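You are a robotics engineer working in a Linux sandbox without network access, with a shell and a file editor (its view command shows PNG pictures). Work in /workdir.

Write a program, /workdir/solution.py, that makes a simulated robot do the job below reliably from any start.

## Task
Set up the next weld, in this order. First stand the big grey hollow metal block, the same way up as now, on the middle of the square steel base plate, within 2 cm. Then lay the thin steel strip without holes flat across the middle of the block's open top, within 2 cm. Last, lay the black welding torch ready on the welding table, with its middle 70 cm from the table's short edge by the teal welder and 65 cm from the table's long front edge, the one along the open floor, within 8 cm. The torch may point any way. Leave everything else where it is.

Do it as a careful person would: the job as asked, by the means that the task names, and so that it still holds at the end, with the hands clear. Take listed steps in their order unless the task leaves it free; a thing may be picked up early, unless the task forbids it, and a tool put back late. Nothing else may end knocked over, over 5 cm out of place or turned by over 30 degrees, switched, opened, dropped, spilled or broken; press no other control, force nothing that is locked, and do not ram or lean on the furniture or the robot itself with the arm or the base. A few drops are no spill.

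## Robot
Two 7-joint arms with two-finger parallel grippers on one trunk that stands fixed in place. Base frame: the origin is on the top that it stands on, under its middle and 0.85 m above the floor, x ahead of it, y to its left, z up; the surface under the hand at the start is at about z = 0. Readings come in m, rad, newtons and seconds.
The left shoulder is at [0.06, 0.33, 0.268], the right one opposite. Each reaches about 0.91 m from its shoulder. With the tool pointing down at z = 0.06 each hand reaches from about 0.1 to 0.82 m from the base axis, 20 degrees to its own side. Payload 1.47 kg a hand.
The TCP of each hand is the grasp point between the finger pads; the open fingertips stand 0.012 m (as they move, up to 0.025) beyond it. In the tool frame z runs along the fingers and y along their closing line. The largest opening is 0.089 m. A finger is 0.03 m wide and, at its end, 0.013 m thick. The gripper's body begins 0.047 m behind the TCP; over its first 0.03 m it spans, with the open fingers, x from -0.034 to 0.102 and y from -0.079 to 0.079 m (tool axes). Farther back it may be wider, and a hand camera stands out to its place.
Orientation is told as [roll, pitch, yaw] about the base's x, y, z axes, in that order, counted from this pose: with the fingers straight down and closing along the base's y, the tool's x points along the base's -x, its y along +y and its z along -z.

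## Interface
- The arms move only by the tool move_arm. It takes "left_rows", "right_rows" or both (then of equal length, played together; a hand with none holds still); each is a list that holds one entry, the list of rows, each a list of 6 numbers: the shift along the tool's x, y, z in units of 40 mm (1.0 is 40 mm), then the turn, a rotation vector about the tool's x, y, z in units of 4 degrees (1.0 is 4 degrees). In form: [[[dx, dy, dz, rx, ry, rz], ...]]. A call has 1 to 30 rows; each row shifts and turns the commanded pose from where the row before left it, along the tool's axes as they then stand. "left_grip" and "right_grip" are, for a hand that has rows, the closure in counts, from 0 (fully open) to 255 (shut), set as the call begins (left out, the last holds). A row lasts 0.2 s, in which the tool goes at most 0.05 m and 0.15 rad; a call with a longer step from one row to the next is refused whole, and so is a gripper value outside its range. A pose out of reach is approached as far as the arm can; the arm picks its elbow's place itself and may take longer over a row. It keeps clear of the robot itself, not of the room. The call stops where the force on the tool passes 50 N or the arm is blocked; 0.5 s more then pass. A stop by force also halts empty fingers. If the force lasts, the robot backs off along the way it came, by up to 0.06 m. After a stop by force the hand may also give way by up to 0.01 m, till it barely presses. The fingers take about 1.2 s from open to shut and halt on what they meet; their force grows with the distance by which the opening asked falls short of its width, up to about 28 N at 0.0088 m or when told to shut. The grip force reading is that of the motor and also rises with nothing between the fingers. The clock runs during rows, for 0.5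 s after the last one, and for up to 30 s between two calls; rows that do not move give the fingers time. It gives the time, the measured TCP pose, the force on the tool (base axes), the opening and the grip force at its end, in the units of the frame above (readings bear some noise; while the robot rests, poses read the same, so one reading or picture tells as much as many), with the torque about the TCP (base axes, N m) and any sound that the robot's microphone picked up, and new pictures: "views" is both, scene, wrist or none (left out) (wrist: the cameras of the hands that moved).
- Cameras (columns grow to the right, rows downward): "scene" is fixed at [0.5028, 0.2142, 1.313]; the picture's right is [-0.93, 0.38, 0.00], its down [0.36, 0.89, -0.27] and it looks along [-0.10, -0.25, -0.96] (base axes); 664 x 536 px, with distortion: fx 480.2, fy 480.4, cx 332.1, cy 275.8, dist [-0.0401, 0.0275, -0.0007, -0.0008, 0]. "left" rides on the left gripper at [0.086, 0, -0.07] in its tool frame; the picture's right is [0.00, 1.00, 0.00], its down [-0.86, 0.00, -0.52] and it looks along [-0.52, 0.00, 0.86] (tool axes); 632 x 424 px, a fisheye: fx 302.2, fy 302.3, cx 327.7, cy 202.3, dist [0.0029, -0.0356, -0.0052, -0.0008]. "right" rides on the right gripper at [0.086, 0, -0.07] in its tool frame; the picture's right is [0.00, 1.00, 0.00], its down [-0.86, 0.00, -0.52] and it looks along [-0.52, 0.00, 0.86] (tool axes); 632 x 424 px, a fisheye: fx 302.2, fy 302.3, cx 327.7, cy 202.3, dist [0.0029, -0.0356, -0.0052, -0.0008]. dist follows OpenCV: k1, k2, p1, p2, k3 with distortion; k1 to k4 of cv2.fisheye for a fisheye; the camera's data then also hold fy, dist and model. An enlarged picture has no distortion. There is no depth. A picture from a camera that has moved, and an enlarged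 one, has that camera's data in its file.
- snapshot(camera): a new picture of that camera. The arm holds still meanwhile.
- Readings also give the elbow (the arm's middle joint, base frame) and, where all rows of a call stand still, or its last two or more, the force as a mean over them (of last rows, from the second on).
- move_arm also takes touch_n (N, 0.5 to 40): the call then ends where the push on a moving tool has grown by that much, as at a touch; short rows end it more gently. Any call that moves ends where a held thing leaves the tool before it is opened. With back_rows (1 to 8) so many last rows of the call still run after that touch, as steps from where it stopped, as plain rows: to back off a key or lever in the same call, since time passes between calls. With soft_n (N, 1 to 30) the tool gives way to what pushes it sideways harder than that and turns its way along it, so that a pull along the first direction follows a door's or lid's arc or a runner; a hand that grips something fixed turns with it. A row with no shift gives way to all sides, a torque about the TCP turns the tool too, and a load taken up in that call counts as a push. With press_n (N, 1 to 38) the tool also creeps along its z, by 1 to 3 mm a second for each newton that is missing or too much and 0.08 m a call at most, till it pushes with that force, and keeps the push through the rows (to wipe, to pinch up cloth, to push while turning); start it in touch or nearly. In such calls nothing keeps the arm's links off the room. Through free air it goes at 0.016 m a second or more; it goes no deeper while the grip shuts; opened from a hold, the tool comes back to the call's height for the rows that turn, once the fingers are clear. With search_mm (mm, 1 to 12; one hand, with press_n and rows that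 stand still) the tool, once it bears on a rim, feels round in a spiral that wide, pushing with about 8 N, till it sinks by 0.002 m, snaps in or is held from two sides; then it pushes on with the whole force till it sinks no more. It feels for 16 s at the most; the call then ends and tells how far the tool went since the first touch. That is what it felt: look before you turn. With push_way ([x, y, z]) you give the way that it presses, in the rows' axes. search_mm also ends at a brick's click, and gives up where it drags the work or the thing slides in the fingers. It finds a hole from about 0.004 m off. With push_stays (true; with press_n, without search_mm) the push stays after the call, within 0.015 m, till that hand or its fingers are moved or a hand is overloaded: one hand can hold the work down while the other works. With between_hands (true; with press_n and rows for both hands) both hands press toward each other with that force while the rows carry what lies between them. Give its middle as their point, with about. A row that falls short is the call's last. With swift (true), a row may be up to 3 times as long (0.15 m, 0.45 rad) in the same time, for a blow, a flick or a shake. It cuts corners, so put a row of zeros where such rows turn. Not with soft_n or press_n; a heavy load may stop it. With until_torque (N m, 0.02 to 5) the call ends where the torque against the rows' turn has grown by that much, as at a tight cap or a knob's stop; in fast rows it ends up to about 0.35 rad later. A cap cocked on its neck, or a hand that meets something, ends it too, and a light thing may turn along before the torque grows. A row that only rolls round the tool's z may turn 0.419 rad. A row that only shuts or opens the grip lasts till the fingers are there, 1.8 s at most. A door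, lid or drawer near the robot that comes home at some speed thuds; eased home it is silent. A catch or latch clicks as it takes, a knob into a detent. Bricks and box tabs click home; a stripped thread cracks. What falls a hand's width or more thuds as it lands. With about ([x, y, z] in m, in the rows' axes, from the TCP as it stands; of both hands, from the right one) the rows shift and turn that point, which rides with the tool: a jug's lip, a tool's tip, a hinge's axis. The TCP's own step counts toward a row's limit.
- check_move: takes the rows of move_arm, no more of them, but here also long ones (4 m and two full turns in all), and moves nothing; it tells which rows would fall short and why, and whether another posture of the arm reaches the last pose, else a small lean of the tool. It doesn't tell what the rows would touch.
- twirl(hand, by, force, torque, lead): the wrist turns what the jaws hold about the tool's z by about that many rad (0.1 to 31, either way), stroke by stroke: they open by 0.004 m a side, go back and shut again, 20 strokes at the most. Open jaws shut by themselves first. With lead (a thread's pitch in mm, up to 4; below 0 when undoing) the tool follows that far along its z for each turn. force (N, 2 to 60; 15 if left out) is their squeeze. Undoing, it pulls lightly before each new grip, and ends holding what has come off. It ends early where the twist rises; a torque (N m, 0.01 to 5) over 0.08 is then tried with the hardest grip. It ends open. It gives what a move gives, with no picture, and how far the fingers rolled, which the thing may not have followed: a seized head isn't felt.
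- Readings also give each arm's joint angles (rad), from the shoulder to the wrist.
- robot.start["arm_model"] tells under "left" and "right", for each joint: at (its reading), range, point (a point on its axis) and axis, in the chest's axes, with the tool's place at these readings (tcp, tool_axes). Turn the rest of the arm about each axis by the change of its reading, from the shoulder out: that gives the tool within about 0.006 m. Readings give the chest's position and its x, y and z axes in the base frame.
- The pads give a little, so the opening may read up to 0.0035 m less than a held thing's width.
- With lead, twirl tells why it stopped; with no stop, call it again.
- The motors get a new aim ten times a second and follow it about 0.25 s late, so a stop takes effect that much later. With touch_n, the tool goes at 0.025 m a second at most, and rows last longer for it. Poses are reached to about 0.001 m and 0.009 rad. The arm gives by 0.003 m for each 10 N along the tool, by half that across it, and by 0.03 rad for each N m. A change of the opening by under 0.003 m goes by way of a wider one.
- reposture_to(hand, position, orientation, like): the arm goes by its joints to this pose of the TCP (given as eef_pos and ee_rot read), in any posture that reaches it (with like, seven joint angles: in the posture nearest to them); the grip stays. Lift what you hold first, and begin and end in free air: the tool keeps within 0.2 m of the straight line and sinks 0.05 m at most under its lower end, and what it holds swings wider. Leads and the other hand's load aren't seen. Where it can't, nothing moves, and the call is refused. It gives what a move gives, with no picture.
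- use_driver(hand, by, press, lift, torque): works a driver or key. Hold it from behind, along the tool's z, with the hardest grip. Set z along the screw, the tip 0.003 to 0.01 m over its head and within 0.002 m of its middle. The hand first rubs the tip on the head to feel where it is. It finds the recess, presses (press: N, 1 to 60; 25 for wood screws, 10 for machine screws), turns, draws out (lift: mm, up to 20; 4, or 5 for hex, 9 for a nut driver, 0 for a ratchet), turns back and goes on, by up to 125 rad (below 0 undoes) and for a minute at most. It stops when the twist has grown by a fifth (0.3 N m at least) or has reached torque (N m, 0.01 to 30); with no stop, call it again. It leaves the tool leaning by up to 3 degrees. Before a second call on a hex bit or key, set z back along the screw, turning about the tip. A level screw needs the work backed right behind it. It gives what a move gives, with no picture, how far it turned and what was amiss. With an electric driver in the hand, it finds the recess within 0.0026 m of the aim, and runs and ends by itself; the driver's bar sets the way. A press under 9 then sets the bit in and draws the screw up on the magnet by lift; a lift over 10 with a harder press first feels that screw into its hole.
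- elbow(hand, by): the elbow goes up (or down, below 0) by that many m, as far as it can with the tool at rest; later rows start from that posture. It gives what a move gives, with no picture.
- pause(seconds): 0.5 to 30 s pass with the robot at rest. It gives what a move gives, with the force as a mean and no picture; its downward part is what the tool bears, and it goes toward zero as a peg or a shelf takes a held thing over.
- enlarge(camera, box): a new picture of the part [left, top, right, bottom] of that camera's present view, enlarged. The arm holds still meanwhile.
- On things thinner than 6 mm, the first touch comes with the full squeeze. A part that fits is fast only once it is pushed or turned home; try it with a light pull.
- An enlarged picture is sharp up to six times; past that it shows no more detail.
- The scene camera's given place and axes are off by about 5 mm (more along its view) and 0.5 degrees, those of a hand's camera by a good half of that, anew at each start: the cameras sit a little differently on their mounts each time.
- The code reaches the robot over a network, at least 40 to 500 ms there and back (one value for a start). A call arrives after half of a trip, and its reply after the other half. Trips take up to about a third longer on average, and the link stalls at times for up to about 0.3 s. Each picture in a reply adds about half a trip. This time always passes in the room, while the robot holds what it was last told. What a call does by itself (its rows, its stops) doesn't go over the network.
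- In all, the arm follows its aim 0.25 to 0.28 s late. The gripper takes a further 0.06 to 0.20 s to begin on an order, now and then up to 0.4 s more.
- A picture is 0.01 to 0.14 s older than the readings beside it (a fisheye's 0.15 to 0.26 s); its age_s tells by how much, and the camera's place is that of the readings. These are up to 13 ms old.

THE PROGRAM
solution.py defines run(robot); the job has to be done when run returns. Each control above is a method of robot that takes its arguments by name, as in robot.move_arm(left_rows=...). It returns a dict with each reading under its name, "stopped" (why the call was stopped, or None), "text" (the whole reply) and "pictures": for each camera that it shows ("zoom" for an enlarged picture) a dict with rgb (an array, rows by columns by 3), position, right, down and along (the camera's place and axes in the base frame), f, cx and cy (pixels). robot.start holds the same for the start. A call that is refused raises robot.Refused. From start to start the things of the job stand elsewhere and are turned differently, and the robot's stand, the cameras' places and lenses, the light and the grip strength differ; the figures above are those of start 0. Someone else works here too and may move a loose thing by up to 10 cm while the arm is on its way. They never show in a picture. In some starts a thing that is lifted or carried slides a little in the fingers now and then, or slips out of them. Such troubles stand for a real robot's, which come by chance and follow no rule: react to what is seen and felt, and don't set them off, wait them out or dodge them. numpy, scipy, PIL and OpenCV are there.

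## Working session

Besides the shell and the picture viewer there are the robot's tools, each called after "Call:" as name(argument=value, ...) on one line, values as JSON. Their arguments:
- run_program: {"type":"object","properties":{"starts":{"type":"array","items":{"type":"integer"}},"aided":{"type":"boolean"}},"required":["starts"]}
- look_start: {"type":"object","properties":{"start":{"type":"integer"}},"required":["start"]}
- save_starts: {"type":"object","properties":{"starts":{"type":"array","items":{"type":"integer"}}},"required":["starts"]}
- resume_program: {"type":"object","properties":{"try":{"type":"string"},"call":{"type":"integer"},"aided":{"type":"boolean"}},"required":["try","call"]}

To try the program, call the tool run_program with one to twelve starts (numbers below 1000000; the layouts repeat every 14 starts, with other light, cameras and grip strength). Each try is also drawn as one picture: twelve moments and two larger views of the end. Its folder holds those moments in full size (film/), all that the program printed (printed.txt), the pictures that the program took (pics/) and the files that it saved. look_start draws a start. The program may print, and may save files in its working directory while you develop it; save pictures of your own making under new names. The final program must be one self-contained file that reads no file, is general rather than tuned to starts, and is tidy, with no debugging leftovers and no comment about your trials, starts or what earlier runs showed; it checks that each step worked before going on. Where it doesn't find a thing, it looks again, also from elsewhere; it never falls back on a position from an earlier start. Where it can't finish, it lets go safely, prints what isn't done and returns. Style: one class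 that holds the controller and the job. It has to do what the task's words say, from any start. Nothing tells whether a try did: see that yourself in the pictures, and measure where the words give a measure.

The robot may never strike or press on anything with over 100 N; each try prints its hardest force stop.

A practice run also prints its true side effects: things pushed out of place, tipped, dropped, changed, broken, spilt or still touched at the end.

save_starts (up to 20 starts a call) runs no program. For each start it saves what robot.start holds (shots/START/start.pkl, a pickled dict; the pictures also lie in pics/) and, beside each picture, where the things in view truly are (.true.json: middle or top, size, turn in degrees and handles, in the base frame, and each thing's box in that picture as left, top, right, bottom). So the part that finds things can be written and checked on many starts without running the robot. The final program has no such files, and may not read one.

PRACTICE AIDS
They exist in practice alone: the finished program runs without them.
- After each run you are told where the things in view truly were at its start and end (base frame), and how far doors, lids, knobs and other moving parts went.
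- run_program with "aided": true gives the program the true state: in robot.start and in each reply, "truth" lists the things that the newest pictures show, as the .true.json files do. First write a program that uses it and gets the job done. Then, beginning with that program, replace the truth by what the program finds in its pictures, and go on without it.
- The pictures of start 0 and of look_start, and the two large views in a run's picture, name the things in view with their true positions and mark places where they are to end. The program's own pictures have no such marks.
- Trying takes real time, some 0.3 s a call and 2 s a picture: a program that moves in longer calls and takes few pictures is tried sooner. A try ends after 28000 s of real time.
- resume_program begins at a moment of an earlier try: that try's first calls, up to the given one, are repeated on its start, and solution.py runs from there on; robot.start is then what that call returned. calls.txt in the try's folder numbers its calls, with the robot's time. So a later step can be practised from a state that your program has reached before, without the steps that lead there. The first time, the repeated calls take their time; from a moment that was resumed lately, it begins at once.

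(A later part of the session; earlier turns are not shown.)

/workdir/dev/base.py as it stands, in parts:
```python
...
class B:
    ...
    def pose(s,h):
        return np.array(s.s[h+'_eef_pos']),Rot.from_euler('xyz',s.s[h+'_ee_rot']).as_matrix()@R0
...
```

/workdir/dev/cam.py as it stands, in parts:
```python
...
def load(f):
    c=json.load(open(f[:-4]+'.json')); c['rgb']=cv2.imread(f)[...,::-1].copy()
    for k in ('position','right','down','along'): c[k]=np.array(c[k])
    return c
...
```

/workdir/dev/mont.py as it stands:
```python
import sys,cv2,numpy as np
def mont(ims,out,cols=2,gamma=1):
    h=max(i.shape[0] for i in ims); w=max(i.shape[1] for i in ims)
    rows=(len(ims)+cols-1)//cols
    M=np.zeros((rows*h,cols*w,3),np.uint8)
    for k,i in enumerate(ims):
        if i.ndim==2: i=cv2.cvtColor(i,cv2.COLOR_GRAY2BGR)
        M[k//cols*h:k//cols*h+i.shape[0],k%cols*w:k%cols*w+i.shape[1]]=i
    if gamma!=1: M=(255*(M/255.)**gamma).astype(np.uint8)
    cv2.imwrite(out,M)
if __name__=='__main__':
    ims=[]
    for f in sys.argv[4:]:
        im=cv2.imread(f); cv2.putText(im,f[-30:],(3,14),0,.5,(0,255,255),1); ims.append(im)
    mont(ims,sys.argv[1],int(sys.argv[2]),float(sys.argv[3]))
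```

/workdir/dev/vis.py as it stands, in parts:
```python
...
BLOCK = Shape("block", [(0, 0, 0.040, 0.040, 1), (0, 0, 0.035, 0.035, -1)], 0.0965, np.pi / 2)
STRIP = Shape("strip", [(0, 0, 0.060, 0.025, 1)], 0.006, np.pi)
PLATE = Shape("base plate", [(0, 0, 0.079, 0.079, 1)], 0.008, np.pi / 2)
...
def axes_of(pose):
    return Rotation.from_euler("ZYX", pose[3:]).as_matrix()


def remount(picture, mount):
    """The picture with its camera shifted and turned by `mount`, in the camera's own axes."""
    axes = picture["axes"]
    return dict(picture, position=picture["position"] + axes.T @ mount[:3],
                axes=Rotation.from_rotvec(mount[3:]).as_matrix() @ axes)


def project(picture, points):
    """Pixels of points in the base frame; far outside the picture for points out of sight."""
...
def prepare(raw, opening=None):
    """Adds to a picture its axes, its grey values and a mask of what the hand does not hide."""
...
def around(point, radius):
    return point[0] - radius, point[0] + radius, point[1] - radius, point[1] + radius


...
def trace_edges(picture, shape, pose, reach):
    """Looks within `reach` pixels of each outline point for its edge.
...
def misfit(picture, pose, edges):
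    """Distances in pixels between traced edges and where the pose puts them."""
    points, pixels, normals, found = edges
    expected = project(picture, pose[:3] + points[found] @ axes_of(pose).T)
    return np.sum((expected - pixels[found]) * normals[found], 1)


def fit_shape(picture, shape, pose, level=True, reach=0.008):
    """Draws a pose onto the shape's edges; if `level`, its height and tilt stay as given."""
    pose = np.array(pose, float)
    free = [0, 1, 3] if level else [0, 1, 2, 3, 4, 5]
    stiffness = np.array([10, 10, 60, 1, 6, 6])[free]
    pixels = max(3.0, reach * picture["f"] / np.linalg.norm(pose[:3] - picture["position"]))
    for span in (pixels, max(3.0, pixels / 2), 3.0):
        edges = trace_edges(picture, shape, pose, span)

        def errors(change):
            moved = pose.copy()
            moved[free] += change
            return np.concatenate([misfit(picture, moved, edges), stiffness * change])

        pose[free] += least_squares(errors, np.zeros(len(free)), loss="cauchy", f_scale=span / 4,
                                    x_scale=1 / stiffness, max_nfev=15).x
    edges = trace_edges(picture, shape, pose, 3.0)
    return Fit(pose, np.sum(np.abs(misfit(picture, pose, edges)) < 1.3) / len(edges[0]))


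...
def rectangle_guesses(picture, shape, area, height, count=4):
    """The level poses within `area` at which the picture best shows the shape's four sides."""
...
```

View /workdir/v/m.png

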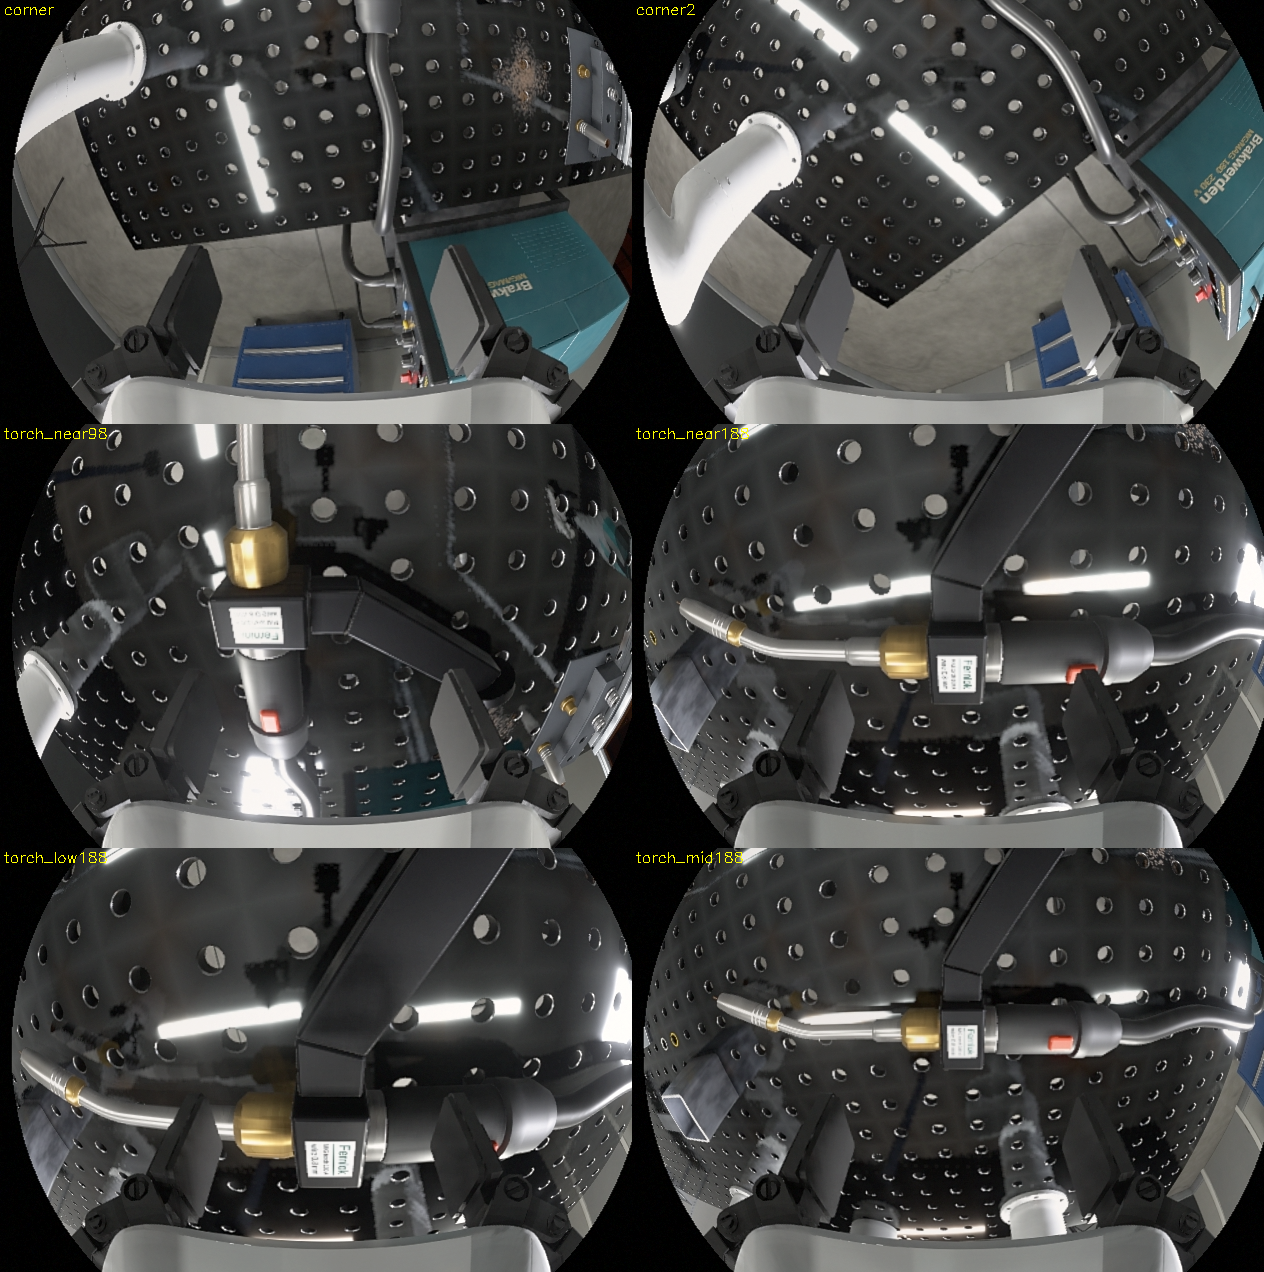

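```bash
cd /workdir/dev; cat > t2.py <<'E'
import pickle,sys
from vis import *
np.set_printoptions(precision=2,suppress=True,linewidth=200)
def calibrate(views, shape, pose):
    """views: list of (picture, own pose)"""
    edges=[trace_edges(p,shape,q,3.0) for p,q in views]
    prior=np.array([0.003]*3+[0.005]*3)
    def err(v):
        q=pose.copy(); q[[0,1,3]]+=v[6:]
        return np.concatenate([misfit(remount(p,v[:6]),q,e)*0.15 for (p,_),e in zip(views,edges)]+[v[:6]/prior*0.5])
    r=least_squares(err,np.zeros(9),x_scale=0.003)
    r=least_squares(err,r.x,loss='soft_l1',f_scale=0.3,x_scale=0.003)
    q=pose.copy(); q[[0,1,3]]+=r.x[6:]
    return r.x[:6],q,np.median(np.abs(r.fun[:-6]))/0.15
if __name__=='__main__':
  for s in (1,7,8,5,9,12):
    D={d['tag']:d for d in pickle.load(open(f'../runs/009_start{s}/data.pkl','rb'))}
    P={k:prepare(d['pictures'][d['hand']],0.089) for k,d in D.items()}
    def tr(k,n,top):
        t=[t for t in D[k]['truth'] if t['name']==n][0]; return np.array([*t['centre'][:2],top,np.radians(t['yaw']),0,0])
    def fit(k,sh,n,m=np.zeros(6)):
        t=tr(k,n,sh.top); p=remount(P[k],m)
        g=rectangle_guesses(p,sh,around(t,0.03),sh.top)
        if not g: return None
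        f=fit_shape(p,sh,g[0][:6]); f.pose[3]=t[3]+(f.pose[3]-t[3]+sh.period/2)%sh.period-sh.period/2
        return f,t
    B='hollow metal block'
    ks=['block90','block0'] if s==7 else ['block90','block180']
    V=[(P[k],fit(k,BLOCK,B)[0].pose) for k in ks]
    m,q,res=calibrate(V,BLOCK,V[0][1])
    print(s,'mount',m*1000,'pose err',(q-tr('block90',B,BLOCK.top))[[0,1,3]]*1000,res)
    for k,sh,n in [('block90',BLOCK,B),('block180',BLOCK,B),('block0',BLOCK,B),('block_mid90',BLOCK,B),('plate90',PLATE,'steel base plate'),('plate180',PLATE,'steel base plate'),('strip_mid',STRIP,'steel test strip'),('strip_near',STRIP,'steel test strip')]:
        o=[]
        for mm in (np.zeros(6),m):
            r=fit(k,sh,n,mm)
            if r: f,t=r; o+=[(f.pose-t)[[0,1,3]]*1000,round(f.support,2)]
        print('   ',k,*o)
E
python t2.py
```

```text
1 mount [ 0.84  4.33  4.15 -0.64 -0.79 -0.27] pose err [ 0.58 -0.38 -3.32] 0.7534938299276199
    block90 [ 1.56 -5.6  -0.91] 0.65 [ 0.71 -0.37 -0.86] 0.75
    block180 [ 5.83  0.6  -3.29] 0.6 [ 0.68 -0.6  -2.29] 0.73
    block0 [-4.51 -1.64 -3.72] 0.62 [ 0.62 -0.93 -3.53] 0.75
    block_mid90 [ 1.69 -5.79 -5.75] 0.74 [ 0.77 -0.46 -5.91] 0.83
    plate90 [ 1.08 -6.2  -3.78] 0.97 [ 0.02 -0.45 -5.5 ] 0.75
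    plate180 [  6.61   0.09 -11.01] 0.97 [  1.23  -1.42 -14.9 ] 0.78
    strip_mid [ 2.08 -5.78 -7.12] 1.0 [ 0.91 -0.45 -6.25] 1.0
    strip_near [ 1.48 -4.76 -5.64] 1.0 [ 0.5   0.66 -5.99] 1.0
7 mount [ 2.27  1.86  1.35 -0.43 -0.62  0.05] pose err [ 0.71 -0.1  -1.96] 0.9009618997636373
    block90 [ 3.39 -2.24  0.68] 0.75 [ 1.07 -0.11 -0.56] 0.78
    block180 [ 0.83 -1.86 -5.54] 0.64 [-1.42 -4.19 -3.31] 0.73
    block0 [-1.53 -2.17 -3.55] 0.7 [ 0.62  0.22 -3.64] 0.73
    block_mid90 [ 4.77 -1.12 -3.  ] 0.98 [ 2.4   1.02 -2.29] 0.98
    plate90 [ 4.94 -1.08 -4.12] 0.75 [ 2.47  1.23 -2.4 ] 0.75
    plate180 [ 2.64  5.31 -2.51] 0.78 [ 0.49  2.94 -1.37] 0.77
    strip_mid [ 4.9  -0.4   1.16] 1.0 [2.44 1.7  1.58] 1.0
    strip_near [ 4.18 -1.56  0.06] 0.98 [1.78 0.55 0.51] 0.98
8 mount [ 0.42  0.25  1.78 -1.92 -0.35 -0.09] pose err [ 1.01  0.24 -1.57] 0.700591512777984
    block90 [ 1.38 -0.11  0.24] 0.47 [ 1.38  0.26 -1.2 ] 0.7
    block180 [ 1.12  0.77 -2.3 ] 0.59 [ 1.09  0.25 -0.08] 0.79
    block0 [ 0.56 -1.63 -6.48] 0.4 [ 0.92 -0.62 -5.88] 0.62
    block_mid90 [ 1.6  -0.46 -2.34] 0.71 [ 1.17 -0.07 -3.69] 0.85
    plate90 [ 0.83 -0.3   0.26] 0.8 [ 0.82 -0.01  0.94] 0.97
    plate180 [ 1.74  0.1  -5.  ] 0.98 [  1.39  -0.4  -11.04] 1.0
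    strip_mid [ 1.9  -0.4  -0.73] 1.0 [ 1.37 -0.21  0.09] 1.0
    strip_near [ 2.29 -0.95 -3.08] 0.95 [ 1.75 -0.42 -3.38] 0.95
5 mount [-3.19  1.65  1.7  -1.57  0.29 -0.3 ] pose err [ 0.17 -2.53  0.95] 0.8862046729830805
    block90 [-3.51 -4.35  4.21] 0.43 [-2.32 -2.47  6.57] 0.51
    block180 [ 2.15 -5.55  0.24] 0.38 [ 0.22 -2.11  0.75] 0.39
    block0 [-3.6   1.05  2.51] 0.52 [-1.73 -1.81  0.67] 0.52
    block_mid90 [-5.18 -4.76 -1.45] 0.64 [-1.53 -2.91 -2.85] 0.72
    plate90 [-6.26 -5.23  4.22] 0.75 [-1.52 -3.52  1.28] 0.77
    plate180 [ 7.79 -6.27 -1.45] 0.7 [ 5.98 -2.97 -1.7 ] 0.7
    strip_mid [-4.44 -5.09  5.46] 0.98 [-1.2  -3.32  5.11] 0.98
    strip_near [-4.48 -4.59  5.08] 0.72 [-1.21 -2.62  4.64] 0.93
9 mount [47.85 25.96 15.75  0.31 -1.    0.14] pose err [-31.47 -41.76   4.59] 0.4375200929231393
    block90 [ 16.52 -72.22  -2.04] 0.34 [-31.5  -41.84  -1.21] 0.35
    block180 [-0.85  6.31  5.03] 0.49 [ 43.66 -52.02   6.64] 0.27
    block0 [2.58 1.2  4.36] 0.49 [ 34.34 -32.22  -2.23] 0.33
    block_mid90 [ 1.21  0.33 -0.46] 0.57 [-46.88  30.64  -0.01] 0.57
    plate90 [ 6.7  -1.65 -0.71] 0.5 [-41.47  28.86  -0.12] 0.5
    plate180 [ 2.12  4.42 -6.17] 0.5 [-28.08 -43.72  -5.85] 0.5
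    strip_mid [ 3.33 -1.39 -1.52] 0.75 [-44.82  29.03   0.26] 0.75
    strip_near [ 2.57 -0.62 -2.78] 0.5 [-45.48  29.9   -2.19] 0.5
12 mount [-0.03  0.31  1.62 -2.22 -0.51 -0.3 ] pose err [ 1.08 -0.18 -6.65] 1.0395105252104375
    block90 [ 1.08 -0.42 -4.65] 0.63 [ 0.79 -0.28 -2.74] 0.68
    block180 [ 1.14 -0.16 -3.95] 0.52 [ 1.26 -0.59 -2.62] 0.67
    block0 [ 0.62 -1.12 -1.16] 0.61 [ 0.77 -0.41 -3.22] 0.66
    block_mid90 [ 1.39 -0.45 -4.14] 0.78 [ 1.35 -0.29 -2.85] 0.96
    plate90 [ 2.56  0.1  -1.32] 0.98 [ 2.5   0.62 -2.33] 0.82
    plate180 [ 1.34  0.36 -7.37] 0.95 [ 0.97  0.34 -7.22] 0.92
    strip_mid [1.87 0.72 0.26] 1.0 [ 1.81  0.81 -1.27] 1.0
    strip_near [ 2.06 -0.47 -5.83] 0.87 [ 2.03 -0.37 -6.34] 0.87
```

```bash
cd /workdir/dev; cat > a.py <<'E'
import pickle,sys
from vis import *
from mont import mont
ims=[]
for s,k in [(9,'block90'),(5,'block90'),(8,'block0'),(9,'plate90')]:
    D={d['tag']:d for d in pickle.load(open(f'../runs/009_start{s}/data.pkl','rb'))}
    d=D[k]; p=prepare(d['pictures'][d['hand']],0.089)
    sh,n=(BLOCK,'hollow metal block') if 'block' in k else (PLATE,'steel base plate')
    t=[t for t in d['truth'] if t['name']==n][0]; t=np.array([*t['centre'][:2],sh.top,np.radians(t['yaw']),0,0])
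    f=fit_shape(p,sh,t)
    print(s,k,f,[np.round(g,3) for g in rectangle_guesses(p,sh,around(t,0.03),sh.top)])
    im=p['rgb'][...,::-1].copy(); im[p['clear']<1,2]+=30
    pts,px,nr,fd=trace_edges(p,sh,f.pose,3)
    ex=project(p,f.pose[:3]+pts@axes_of(f.pose).T)
    c=ex.mean(0).astype(int); x0,y0=c[0]-105,max(0,c[1]-90)
    im=cv2.resize(im[y0:y0+190,x0:x0+210],None,fx=3,fy=3,interpolation=cv2.INTER_CUBIC)
    for e,q,ok in zip(ex,px,fd):
        cv2.circle(im,tuple(((e-(x0,y0)+.5)*3).astype(int)),1,(0,255,0),-1)
        if ok: cv2.circle(im,tuple(((q-(x0,y0)+.5)*3).astype(int)),1,(0,0,255),-1)
    ims.append(im)
mont(ims,'../v/m.png',2,1)
E
python a.py
```

```text
9 block90 Fit(pose=array([ 0.3700009 ,  0.13276268,  0.0965    , -1.57105112,  0.        ,
        0.        ]), support=np.float64(0.525)) [array([0.385, 0.059, 0.096, 0.   , 0.   , 0.   , 0.243]), array([0.373, 0.131, 0.096, 0.   , 0.   , 0.   , 0.23 ]), array([0.371, 0.059, 0.096, 0.   , 0.   , 0.   , 0.204]), array([0.295, 0.137, 0.096, 0.   , 0.   , 0.   , 0.204])]
5 block90 Fit(pose=array([ 0.36652651,  0.02565792,  0.0965    , -1.56627125,  0.        ,
        0.        ]), support=np.float64(0.43333333333333335)) [array([0.367, 0.027, 0.096, 0.   , 0.   , 0.   , 0.868]), array([0.367, 0.057, 0.096, 0.   , 0.   , 0.   , 0.299]), array([0.381, 0.027, 0.096, 0.   , 0.   , 0.   , 0.268]), array([0.365, 0.015, 0.096, 0.   , 0.   , 0.   , 0.259])]
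8 block0 Fit(pose=array([ 0.37057042,  0.02836482,  0.0965    , -1.57853125,  0.        ,
        0.        ]), support=np.float64(0.4083333333333333)) [array([0.371, 0.029, 0.096, 0.   , 0.   , 0.   , 0.829]), array([0.395, 0.029, 0.096, 0.   , 0.   , 0.   , 0.317]), array([0.371, 0.043, 0.096, 0.   , 0.   , 0.   , 0.308]), array([0.371, 0.001, 0.096, 0.   , 0.   , 0.   , 0.269])]
9 plate90 Fit(pose=array([ 0.54422145,  0.3904418 ,  0.008     , -1.56970568,  0.        ,
        0.        ]), support=np.float64(0.5)) [array([0.548, 0.392, 0.008, 0.   , 0.   , 0.   , 0.748]), array([0.548, 0.376, 0.008, 0.   , 0.   , 0.   , 0.236])]
```

View /workdir/v/m.png

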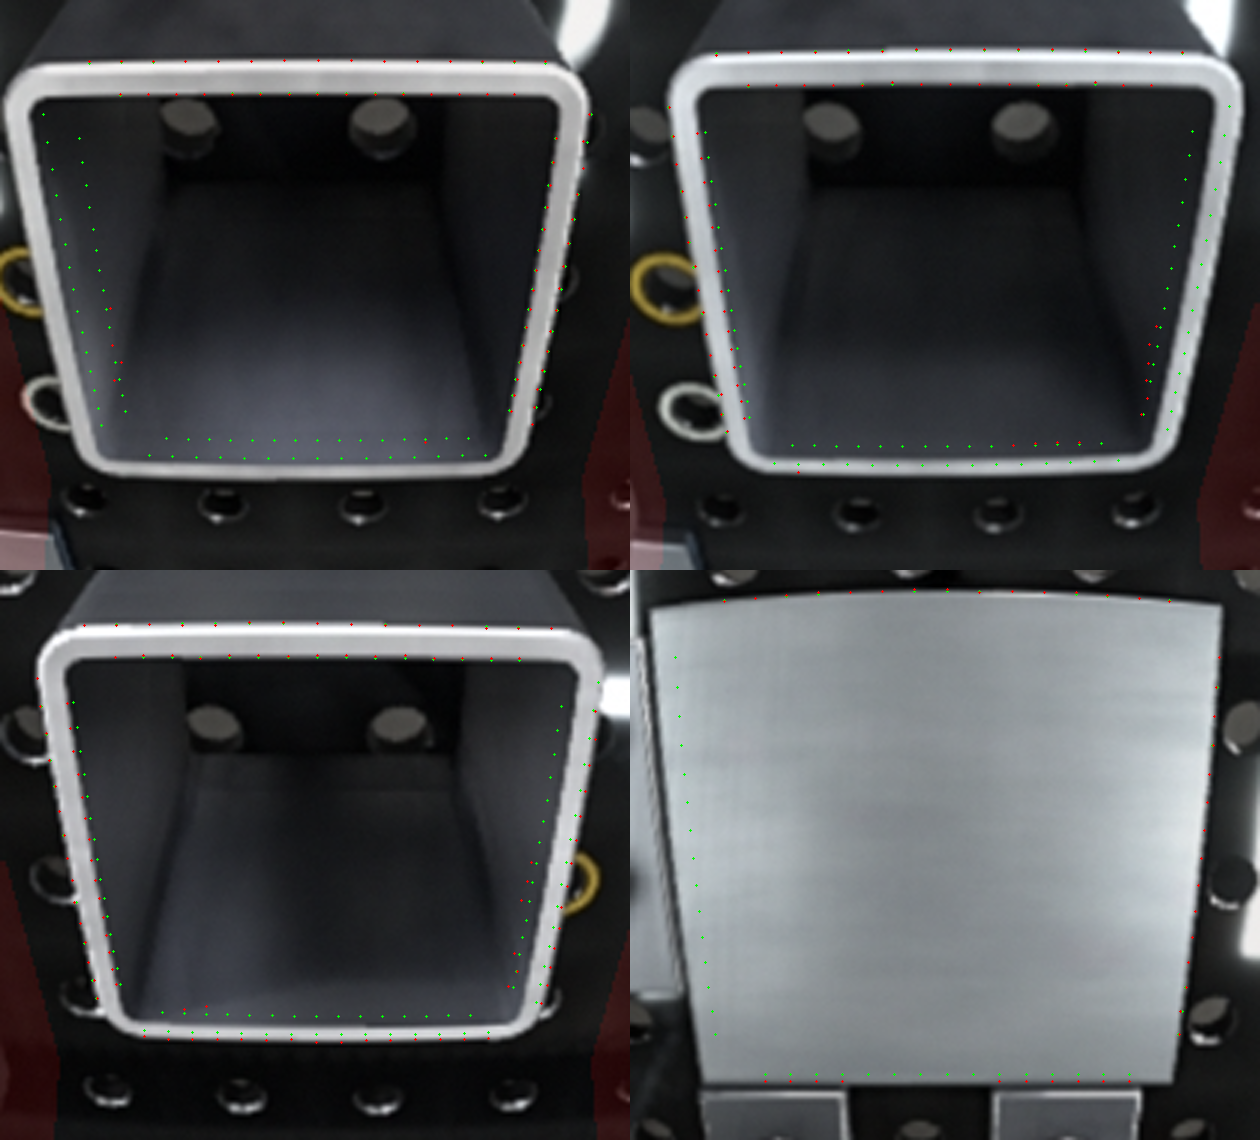

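```bash
cd /workdir/dev; python - <<'E'
import re
s=open('vis.py').read()
s=s.replace('''    """Draws a pose onto the shape's edges; if `level`, its height and tilt stay as given."""''','''    """Draws a pose onto the shape's edges; if `level`, it stays level."""''')
s=s.replace("free = [0, 1, 3] if level","free = [0, 1, 2, 3] if level")
open('vis.py','w').write(s)
E
cat > t2.py <<'E'
import pickle,sys
from vis import *
np.set_printoptions(precision=1,suppress=True,linewidth=200)
def calibrate(groups):
    """groups: list of (shape, [(picture, own pose)])"""
    edges=[[trace_edges(p,shape,q,3.0) for p,q in views] for shape,views in groups]
    prior=np.array([0.003,0.003,0.006]+[0.005]*3)
    def poses(v):
        out=[]
        for i,(shape,views) in enumerate(groups):
            q=views[0][1].copy(); q[2]=shape.top; q[[0,1,3]]+=v[6+3*i:9+3*i]; out.append(q)
        return out
    def err(v):
        return np.concatenate([misfit(remount(p,v[:6]),q,e)*0.15 for (sh,views),q,es in zip(groups,poses(v),edges) for (p,_),e in zip(views,es)]+[v[:6]/prior*0.5])
    r=least_squares(err,np.zeros(6+3*len(groups)),x_scale=0.003)
    r=least_squares(err,r.x,loss='soft_l1',f_scale=0.3,x_scale=0.003)
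    return r.x[:6],poses(r.x),np.median(np.abs(r.fun[:-6]))/0.15
if __name__=='__main__':
  for s in (1,7,8,5,9,12):
    D={d['tag']:d for d in pickle.load(open(f'../runs/009_start{s}/data.pkl','rb'))}
    P={k:prepare(d['pictures'][d['hand']],0.089) for k,d in D.items()}
    def tr(k,n,top):
        t=[t for t in D[k]['truth'] if t['name']==n][0]; return np.array([*t['centre'][:2],top,np.radians(t['yaw']),0,0])
    def fit(k,sh,n,m=np.zeros(6)):
        t=tr(k,n,sh.top); p=remount(P[k],m)
        g=max([x for dz in (-0.008,0,0.008) for x in rectangle_guesses(p,sh,around(t,0.03),sh.top+dz)],key=lambda g:g[6])
        f=fit_shape(p,sh,g[:6]); f.pose[3]=t[3]+(f.pose[3]-t[3]+sh.period/2)%sh.period-sh.period/2
        return f,t
    B='hollow metal block'
    ks=['block90','block0','block_mid90'] if s==7 else ['block_mid90','block_mid180']
    V=[(P[k],fit(k,BLOCK,B)[0].pose) for k in ks]
    m,q,res=calibrate([(BLOCK,V)])
    print(s,'mount',m*1000,'pose err',(q[0]-tr('block90',B,BLOCK.top))[[0,1,3]]*1000,res)
    for k,sh,n in [('block90',BLOCK,B),('block180',BLOCK,B),('block0',BLOCK,B),('block_mid90',BLOCK,B),('block_mid180',BLOCK,B),('plate90',PLATE,'steel base plate'),('plate180',PLATE,'steel base plate'),('strip_mid',STRIP,'steel test strip'),('strip_near',STRIP,'steel test strip')]:
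        o=[]
        for mm in (np.zeros(6),m):
            r=fit(k,sh,n,mm)
            if r: f,t=r; o+=[(f.pose-t)[:4]*1000,round(f.support,2)]
        print('   ',k,*o)
E
python t2.py
```

```text
1 mount [ 0.7  3.8  5.2  1.1 -0.4 -0. ] pose err [ 1.1 -0.3 -4.6] 0.6469678286965285
    block90 [ 2.3 -6.7  2.6  0.3] 0.75 [ 1.6 -0.6 -0.   0.4] 0.7
    block180 [ 6.6  0.3  1.5 -3.2] 0.69 [ 0.5 -0.5 -0.9 -2.9] 0.69
    block0 [-5.1 -1.9  1.3 -3.6] 0.75 [ 0.9 -1.1 -1.1 -3.4] 0.74
    block_mid90 [ 1.8 -6.6  2.6 -6.4] 1.0 [ 1.  -0.4 -0.2 -6.4] 0.88
    block_mid180 [ 6.8  0.4  1.7 -3.7] 0.92 [ 0.7 -0.4 -0.7 -3.6] 0.92
    plate90 [ 1.1 -6.2  0.9 -4.7] 0.85 [ 0.3  0.  -1.5 -5.1] 0.87
    plate180 [ 6.4  0.  -0.8 -8.5] 0.98 [ 0.2 -0.8 -3.4 -8.5] 0.98
    strip_mid [ 2.1 -6.2  1.7 -5.2] 1.0 [ 1.2  0.  -0.8 -5. ] 1.0
    strip_near [ 1.5 -5.1  1.5 -6.3] 1.0 [ 0.7  1.  -0.9 -5.9] 1.0
7 mount [ -0.3   3.1   0.8  -9.3 -18.9  -2.6] pose err [0.7 0.1 0.8] 0.7621944715817571
    block90 [ 3.4 -2.3  0.2 -0.2] 0.77 [ 0.   0.2 -0.8 -3. ] 0.75
    block180 [ 0.6 -1.8 -0.5 -4. ] 0.6 [-2.4 -3.9 -1.8  5. ] 0.62
    block0 [-1.6 -2.1  0.1 -3.8] 0.71 [0.7 0.3 0.1 0.9] 0.75
    block_mid90 [ 4.9 -1.3  0.6 -2.7] 0.99 [0.9 0.2 0.1 0.9] 0.98
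    block_mid180 [ 2.7  3.7 -0.6 -1.3] 0.97 [ 1.2  0.2 -0.2  3. ] 0.94
    plate90 [ 4.8 -1.3 -1.8  0.3] 0.87 [-0.5 -0.6 -1.5  8.3] 0.83
    plate180 [ 2.5  4.7 -2.6 -2.5] 0.83 [ 1.8 -0.7 -2.1  1.6] 0.98
    strip_mid [ 4.9 -0.3 -0.1  0.4] 1.0 [-0.5  0.2 -0.7  7.4] 1.0
    strip_near [ 4.2 -1.5 -0.4  0.1] 0.98 [ 0.5  0.  -0.9  6.9] 0.98
8 mount [ 0.7 -0.2  3.6 -0.2 -0.2  0.1] pose err [ 1.   0.3 -5.1] 0.5558777463034763
    block90 [ 1.6 -1.1  2.6 -1.7] 0.72 [ 0.9  0.5 -0.6 -1.4] 0.71
    block180 [ 2.7  1.3  2.7 -6.4] 0.79 [ 1.   0.6 -0.5 -6.1] 0.8
    block0 [-0.8 -0.5  3.3 -6.5] 0.75 [ 0.8  0.2 -0.  -6.7] 0.75
    block_mid90 [ 1.8 -1.5  3.6 -2.7] 1.0 [ 1.   0.1  0.3 -2.2] 1.0
    block_mid180 [ 2.4  1.   2.9 -4.1] 0.98 [ 0.8  0.2 -0.3 -3.9] 0.98
    plate90 [ 1.4 -0.7  1.9  0.1] 0.98 [ 0.6  0.9 -1.4  0.1] 0.98
    plate180 [  2.    0.1   1.4 -10.4] 1.0 [  0.4  -0.6  -1.8 -10.5] 1.0
    strip_mid [ 1.9 -0.8  1.5 -0.8] 1.0 [ 1.2  0.8 -1.6 -0.5] 1.0
    strip_near [ 2.2 -1.4  2.  -3.7] 0.95 [ 1.5  0.3 -1.2 -3. ] 0.95
5 mount [-3.9  1.4  6.6  0.7  1.   0.2] pose err [-0.3 -1.3  1. ] 0.541449630245932
    block90 [-4.  -6.3  4.9  5.7] 0.81 [-0.  -1.6 -0.   5.9] 0.8
    block180 [ 3.5 -4.9  3.4 -1.2] 0.81 [-1.2 -0.9 -1.4 -1.5] 0.8
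    block0 [-5.6  2.9  4.9  1.5] 0.77 [-0.9 -1.2  0.1  1.2] 0.78
    block_mid90 [-4.5 -6.   4.5 -0.2] 0.99 [-0.4 -1.2 -0.4 -0.4] 0.99
    block_mid180 [ 4.3 -5.4  4.5  2. ] 0.98 [-0.5 -1.4 -0.3  1.5] 0.98
    plate90 [-5.3 -5.5  2.9  0.8] 0.92 [-1.1 -0.7 -2.1  0.6] 0.95
    plate180 [ 3.4 -6.   3.1 -0.7] 0.98 [-1.5 -1.8 -1.8 -1.4] 0.98
    strip_mid [-4.3 -5.8  3.7  4.1] 1.0 [-0.2 -0.9 -1.2  3.3] 1.0
    strip_near [-4.2 -5.2  2.9  4. ] 0.92 [-0.1 -0.5 -1.9  3.2] 0.92
9 mount [ 2.6 -2.9  9.5 -0.5 -0.9 -0.1] pose err [0.3 0.3 0.2] 0.7225191328934601
    block90 [ 2.8 -1.2  8.8 -0.1] 0.71 [ 0.   1.2 -0.8 -0.6] 0.72
    block180 [3.  3.3 8.7 5.6] 0.74 [ 0.6  0.6 -0.9  5.6] 0.76
    block0 [-1.7 -1.4  9.7  2.1] 0.76 [ 0.7  1.3 -0.   1.9] 0.76
    block_mid90 [ 2.9 -1.8  8.9 -0.1] 0.92 [ 0.1  0.5 -0.8  0.3] 0.92
    block_mid180 [2.2 2.9 9.2 2.6] 0.78 [-0.2  0.2 -0.5  3.2] 0.78
    plate90 [ 3.4 -2.3  9.1 -0.6] 0.85 [ 0.7  0.1 -0.6 -0.2] 0.85
    plate180 [ 2.   2.5  7.9 -3.5] 0.98 [-0.3 -0.4 -1.9 -3.4] 0.98
    strip_mid [ 3.3 -2.2  9.6 -0.8] 0.92 [ 0.5  0.1 -0.1 -0.7] 0.92
    strip_near [ 3.6 -1.7  8.5  0.6] 1.0 [ 0.8  0.7 -1.2  1.4] 1.0
12 mount [ 0.4 -0.5  1.8 -0.8 -0.2 -0. ] pose err [ 1.1 -0.6 -3. ] 0.776600251946404
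    block90 [ 0.8 -1.   1.2 -2.6] 0.66 [ 0.4 -0.6 -0.7 -2.8] 0.66
    block180 [ 2.  -0.5  1.3 -2.9] 0.66 [ 1.6 -1.  -0.5 -3. ] 0.66
    block0 [-0.3 -0.4  1.7 -3.1] 0.68 [ 0.2  0.  -0.1 -2.8] 0.69
    block_mid90 [ 1.5 -1.   1.7 -3.5] 0.98 [ 1.  -0.7 -0.2 -3.2] 0.99
    block_mid180 [ 1.2 -0.3  0.8 -1.6] 0.86 [ 0.8 -0.8 -1.  -1.2] 0.85
    plate90 [ 2.6  0.1 -0.4 -1.2] 0.98 [ 2.1  0.4 -2.2 -0.9] 0.98
    plate180 [ 1.4  0.3  0.6 -8. ] 0.98 [ 1.1 -0.1 -1.2 -7.4] 1.0
    strip_mid [ 1.9  0.5  0.7 -0.9] 1.0 [ 1.4  0.7 -1.1 -0.3] 1.0
    strip_near [ 2.1 -0.9  1.1 -6.8] 0.87 [ 1.6 -0.5 -0.9 -6.4] 0.87
```

```bash
cd /workdir/dev; cat > a.py <<'E'
import pickle,sys
from vis import *
np.set_printoptions(precision=2,suppress=True,linewidth=200)
for s in (1,7):
    for d in pickle.load(open(f'../runs/009_start{s}/data.pkl','rb')):
        R=Rotation.from_euler('xyz',d['rot']).as_matrix()@np.diag([-1,1,-1]); p=d['pictures'][d['hand']]
        print(s,d['tag'],R.T@(p['position']-d['pos'])*1000,R.T@p['along']*1000,R.T@p['right']*1000)
E
python a.py; cat ../runs/003_start0/printed.txt | cut -c1-260 | tail -45
```

```text
1 corner [ 85.8   -0.22 -71.17] [-515.32    0.81  856.93] [   1.05 1000.01   -0.29]
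1 corner2 [ 86.06  -0.01 -70.95] [-515.47   -0.43  856.88] [   0.89 1000.01    1.1 ]
1 torch_far [ 86.16  -0.26 -71.03] [-516.87   -0.14  856.07] [   0.58 1000.02    0.5 ]
1 torch_mid98 [ 86.03   0.01 -71.1 ] [-515.92   -0.96  856.6 ] [  -0.51 1000.      0.9 ]
1 torch_near98 [ 85.73   0.19 -71.2 ] [-515.95   -1.91  856.6 ] [ -0.83 999.98   1.8 ]
1 torch_near188 [ 85.97   0.3  -70.9 ] [-517.34   -0.98  855.81] [ -0.73 999.99   0.7 ]
1 torch_low188 [ 86.06   0.28 -71.16] [-518.9    -0.57  854.84] [   0.62 1000.01    1.  ]
1 torch_mid188 [ 85.97   0.07 -70.95] [-517.18    0.08  855.88] [   0.79 1000.02    0.4 ]
1 corner [ 85.81  -0.03 -70.94] [-515.35   -0.43  857.07] [  0.64 999.98   1.  ]
1 over [ 87.09  -0.92 -69.96] [-519.24    0.43  854.66] [   0.39 1000.     -0.3 ]
1 plate90 [ 86.61  -0.72 -70.24] [-518.37   -0.55  855.15] [   0.39 1000.01    0.9 ]
1 plate180 [ 87.44   0.5  -70.13] [-517.01   -1.01  855.97] [  -0.4 1000.     0.9]
1 block_mid180 [ 87.78   0.35 -70.15] [-518.13   -0.22  855.34] [   0.89 1000.01    0.8 ]
1 block180 [ 87.45   0.58 -70.34] [-517.03   -1.94  855.99] [  -0.99 1000.      1.7 ]
1 block90 [ 86.81  -1.16 -70.44] [-517.78    0.68  855.55] [  -0.51 1000.01   -1.1 ]
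1 block0 [ 85.41  -0.48 -70.04] [-516.97    0.8   855.95] [  -0.31 1000.01   -1.1 ]
1 block_mid90 [ 86.84  -1.04 -70.02] [-519.15    0.87  854.67] [   0.29 1000.04   -0.8 ]
1 via [ 86.71  -1.22 -70.41] [-518.23    0.8   855.25] [  -0.1 1000.    -1.1]
1 strip_mid [ 87.02  -0.84 -70.24] [-518.32    0.09  855.16] [   0.41 1000.05    0.  ]
1 strip_near [ 86.7  -0.8 -70.1] [-518.6     0.54  855.  ] [  -0.6 1000.    -1. ]
7 corner [ 86.06   0.05 -70.73] [-516.66    0.01  856.28] [  -0.63 1000.06   -0.4 ]
7 corner2 [ 86.19   0.42 -71.05] [-515.52   -0.73  856.97] [   0.07 1000.      0.9 ]
7 torch_far [ 86.14   0.01 -70.76] [-517.09    0.53  855.94] [ -0.62 999.99  -1.1 ]
7 torch_mid98 [ 86.14   0.17 -70.73] [-516.28    1.35  856.49] [ -0.36 999.96  -1.9 ]
7 torch_near98 [ 86.1    0.29 -70.49] [-516.75    1.32  856.02] [ -0.17 999.99  -1.6 ]
7 torch_near188 [ 86.08   0.22 -70.7 ] [-515.83    0.15  856.81] [  -0.64 1000.05   -0.5 ]
7 torch_low188 [ 86.46   0.23 -70.8 ] [-515.52   -0.22  856.81] [  -1.23 1000.05   -0.4 ]
7 torch_mid188 [ 86.51   0.39 -70.8 ] [-516.52   -1.02  856.31] [ -0.92 999.98   0.6 ]
7 corner [ 86.13   0.21 -70.7 ] [-516.78   -0.14  856.1 ] [ -1.03 999.97  -0.3 ]
7 over [ 85.45  -0.65 -70.33] [-517.13   -1.46  855.9 ] [  -0.4 1000.     1.5]
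7 plate90 [ 85.85  -0.99 -69.87] [-517.69   -0.86  855.62] [   0.4  1000.01    1.3 ]
7 plate180 [ 86.94  -0.66 -70.23] [-515.91   -0.42  856.57] [  -1.49 1000.     -0.3 ]
7 block_mid180 [ 86.88  -0.44 -70.05] [-517.13   -0.09  855.84] [   0.11 1000.      0.2 ]
7 block180 [ 87.15  -0.55 -69.94] [-516.53   -0.22  856.3 ] [  -0.28 1000.01    0.1 ]
7 block90 [ 85.72  -0.49 -70.59] [-518.04   -1.84  855.31] [  -1.08 1000.01    1.49]
7 block0 [ 85.65   0.41 -70.03] [-518.03    0.04  855.4 ] [  -1.31 1000.     -0.69]
7 block_mid90 [ 85.56  -0.98 -69.97] [-517.42   -2.05  855.66] [  -1.39 1000.03    1.6 ]
7 via [ 85.74  -0.48 -70.13] [-517.43   -1.03  855.77] [  -0.9  1000.01    0.7 ]
7 strip_mid [ 85.7   -0.58 -70.2 ] [-518.     -2.01  855.4 ] [  -1.7 1000.     1.2]
7 strip_near [ 85.66  -0.65 -70.27] [-517.69   -0.47  855.64] [  -0.4 1000.     0.3]
t=96.5 left want [0.594 0.292 0.14 ] at [0.5938, 0.2919, 0.1413] [0.001, 0.0, 1.572] F [0.2, 0.6, -1.6] T [0.02, 0.01, 0.04] w 0.0502 27.4 q [-0.01, 0.309, 0.087, 1.906, -0.033, 0.93, -1.475] None
t=98.9 left want [0.594 0.292 0.11 ] at [0.5947, 0.2913, 0.1279] [0.001, 0.0, 1.572] F [-0.6, 0.2, -2.7] T [0.02, 0.02, 0.03] w 0.0502 27.6 q [-0.009, 0.332, 0.089, 1.915, -0.035, 0.899, -1.471] stopped in row 8 (left hand): the force on the tool changed by as
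   truth {'name': 'steel test strip', 'centre': [0.594, 0.292, 0.108], 'size': [0.12, 0.05, 0.006], 'yaw': -90.0, 'tilt': 0, 'foot_top_z': [0.105, 0.111]}
t=101.3 left want None at [0.5948, 0.2913, 0.1279] [0.004, 0.0, 1.574] F [-0.1, 1.1, 0.4] T [-0.02, 0.02, 0.0] w 0.0676 0.0 q [-0.009, 0.332, 0.089, 1.915, -0.035, 0.899, -1.471] None
t=103.2 left want [0.594 0.292 0.22 ] at [0.5937, 0.2923, 0.22] [0.0, 0.0, 1.564] F [0.4, -0.3, -0.6] T [-0.02, 0.03, 0.0] w 0.0676 0.1 q [-0.017, 0.223, 0.096, 1.787, -0.023, 1.131, -1.491] None
   truth {'name': 'steel test strip', 'centre': [0.595, 0.292, 0.108], 'size': [0.12, 0.05, 0.006], 'yaw': -90.0, 'tilt': 0, 'foot_top_z': [0.105, 0.111]}
t=107.1 left want [0.35 0.45 0.3 ] at [0.3501, 0.4478, 0.2989] [0.002, -0.004, 0.004] F [-0.2, -0.6, 0.1] T [-0.01, -0.04, 0.01] w 0.0676 0.0 q [0.532, -0.778, -0.651, 2.334, -0.443, 1.478, -3.061] None
t=110.1 right want [ 0.4448 -0.3934  0.227 ] at [0.4437, -0.3919, 0.2257] [0.002, -0.002, -0.801] F [0.6, 0.1, -0.5] T [0.01, 0.04, -0.01] w 0.0891 0.0 q [0.724, -0.394, -0.799, 2.316, -0.311, 1.126, -2.239] None
t=112.8 right want [ 0.4448 -0.3934  0.147 ] at [0.4461, -0.3938, 0.1484] [-0.003, -0.002, -1.709] F [-0.1, -0.4, -0.2] T [0.02, 0.03, -0.03] w 0.0891 0.1 q [0.59, -0.201, -0.742, 2.443, -0.182, 0.859, -1.454] None
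t=114.2 right want [ 0.4448 -0.3934  0.077 ] at [0.4457, -0.3928, 0.0776] [-0.005, -0.002, -1.709] F [0.0, 0.2, 0.6] T [-0.01, -0.03, 0.0] w 0.0891 0.0 q [0.62, 0.016, -0.778, 2.517, 0.016, 0.618, -1.606] None
t=117.0 right want [ 0.4448 -0.3934  0.027 ] at [0.4447, -0.3944, 0.0256] [0.002, 0.001, -1.71] F [0.4, 0.0, 0.1] T [0.03, -0.02, 0.02] w 0.0891 0.1 q [0.611, 0.22, -0.733, 2.534, 0.335, 0.464, -1.843] None
t=119.9 right want None at [0.4447, -0.3946, 0.0255] [0.002, 0.001, -1.71] F [-0.1, 0.5, -0.4] T [0.07, -0.35, 0.08] w 0.0455 27.5 q [0.611, 0.22, -0.733, 2.534, 0.335, 0.463, -1.843] None
t=122.4 right want [ 0.4448 -0.3934  0.067 ] at [0.439, -0.3959, 0.0643] [-0.019, 0.002, -1.714] F [0.2, -5.3, -15.0] T [0.16, 0.33, 0.06] w 0.0453 27.4 q [0.674, 0.054, -0.84, 2.534, 0.075, 0.59, -1.656] None
t: 122.4
left_eef_pos: [0.3502, 0.4473, 0.2992]
left_ee_rot: [0.002, -0.005, 0.004]
left_contact_force: [-0.7, 0.1, -0.4]
left_mean force: [-0.12, -0.28, -0.13]
left_torque: [0.01, -0.01, -0.03]
left_gripper_width: 0.0676
left_grasp_force: 0.1
left_joint angles: [0.529, -0.777, -0.649, 2.334, -0.442, 1.478, -3.061]
left_elbow: [-0.0773, 0.4468, 0.5066]
right_eef_pos: [0.439, -0.3959, 0.0643]
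right_ee_rot: [-0.019, 0.002, -1.714]
right_contact_force: [0.2, -5.3, -15.0]
right_mean force: [-0.57, -5.11, -14.6]
right_torque: [0.16, 0.33, 0.06]
right_gripper_width: 0.0453
right_grasp_force: 27.4
right_joint angles: [0.674, 0.054, -0.84, 2.534, 0.075, 0.59, -1.656]
right_elbow: [0.1251, -0.3299, 0.5591]
right joints allow a turn about the tool's z of: [5.411, -1.396]
chest position: [0.0001, 0.0, 0.2682]
chest axes: [[1.0, 0.0, -0.0002], [0.0, 1.0, 0.0002], [0.0002, -0.0002, 1.0]]
   truth {'name': 'welding torch', 'centre': [0.541, -0.336, 0.04], 'size': [0.289, 0.054, 0.422], 'yaw': -31.0, 'tilt': 96, 'foot_top_z': [-0.034, 0.114]}
t=125.4 right want [ 0.4553 -0.2619  0.067 ] at [0.4548, -0.2644, 0.066] [-0.003, -0.007, -1.709] F [-0.7, -7.3, -15.1] T [0.08, 0.44, 0.08] w 0.0453 27.3 q [0.819, 0.086, -0.644, 2.491, 0.082, 0.59, -1.326] None
   truth {'name': 'welding torch', 'centre': [0.557, -0.204, 0.041], 'size': [0.289, 0.054, 0.422], 'yaw': -31.0, 'tilt': 96, 'foot_top_z': [-0.032, 0.115]}
t=128.4 right want [ 0.4658 -0.1304  0.067 ] at [0.4658, -0.1314, 0.0668] [0.002, -0.005, -1.711] F [0.3, -6.6, -15.5] T [0.03, 0.44, 0.1] w 0.0453 27.0 q [1.009, 0.241, -0.548, 2.3, 0.201, 0.646, -1.121] None
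   truth {'name': 'welding torch', 'centre': [0.568, -0.071, 0.042], 'size': [0.289, 0.054, 0.422], 'yaw': -31.0, 'tilt': 96, 'foot_top_z': [-0.031, 0.115]}
t=131.4 right want [ 0.4658 -0.1304  0.027 ] at [0.4706, -0.1299, 0.0335] [0.028, 0.007, -1.717] F [-1.7, -8.9, -1.4] T [0.14, -0.02, 0.1] w 0.0456 27.5 q [0.963, 0.33, -0.49, 2.314, 0.286, 0.525, -1.173] None
   truth {'name': 'welding torch', 'centre': [0.575, -0.071, 0.027], 'size': [0.289, 0.054, 0.422], 'yaw': -30.0, 'tilt': 90, 'foot_top_z': [0.0, 0.054]}
t=135.9 right want None at [0.4688, -0.1335, 0.0335] [0.021, 0.016, -1.714] F [0.0, 0.6, -0.3] T [-0.01, -0.02, 0.02] w 0.089 0.0 q [0.948, 0.319, -0.482, 2.325, 0.293, 0.524, -1.194] None
t=138.1 right want [ 0.4658 -0.1304  0.227 ] at [0.4696, -0.1215, 0.2262] [0.002, -0.003, -1.707] F [0.9, 0.5, 0.2] T [-0.03, -0.01, 0.02] w 0.089 0.1 q [1.002, -0.033, -0.524, 2.079, -0.023, 1.091, -0.946] None
   truth {'name': 'welding torch', 'centre': [0.571, -0.077, 0.027], 'size': [0.289, 0.054, 0.422], 'yaw': -29.0, 'tilt': 90, 'foot_top_z': [0.0, 0.054]}
```

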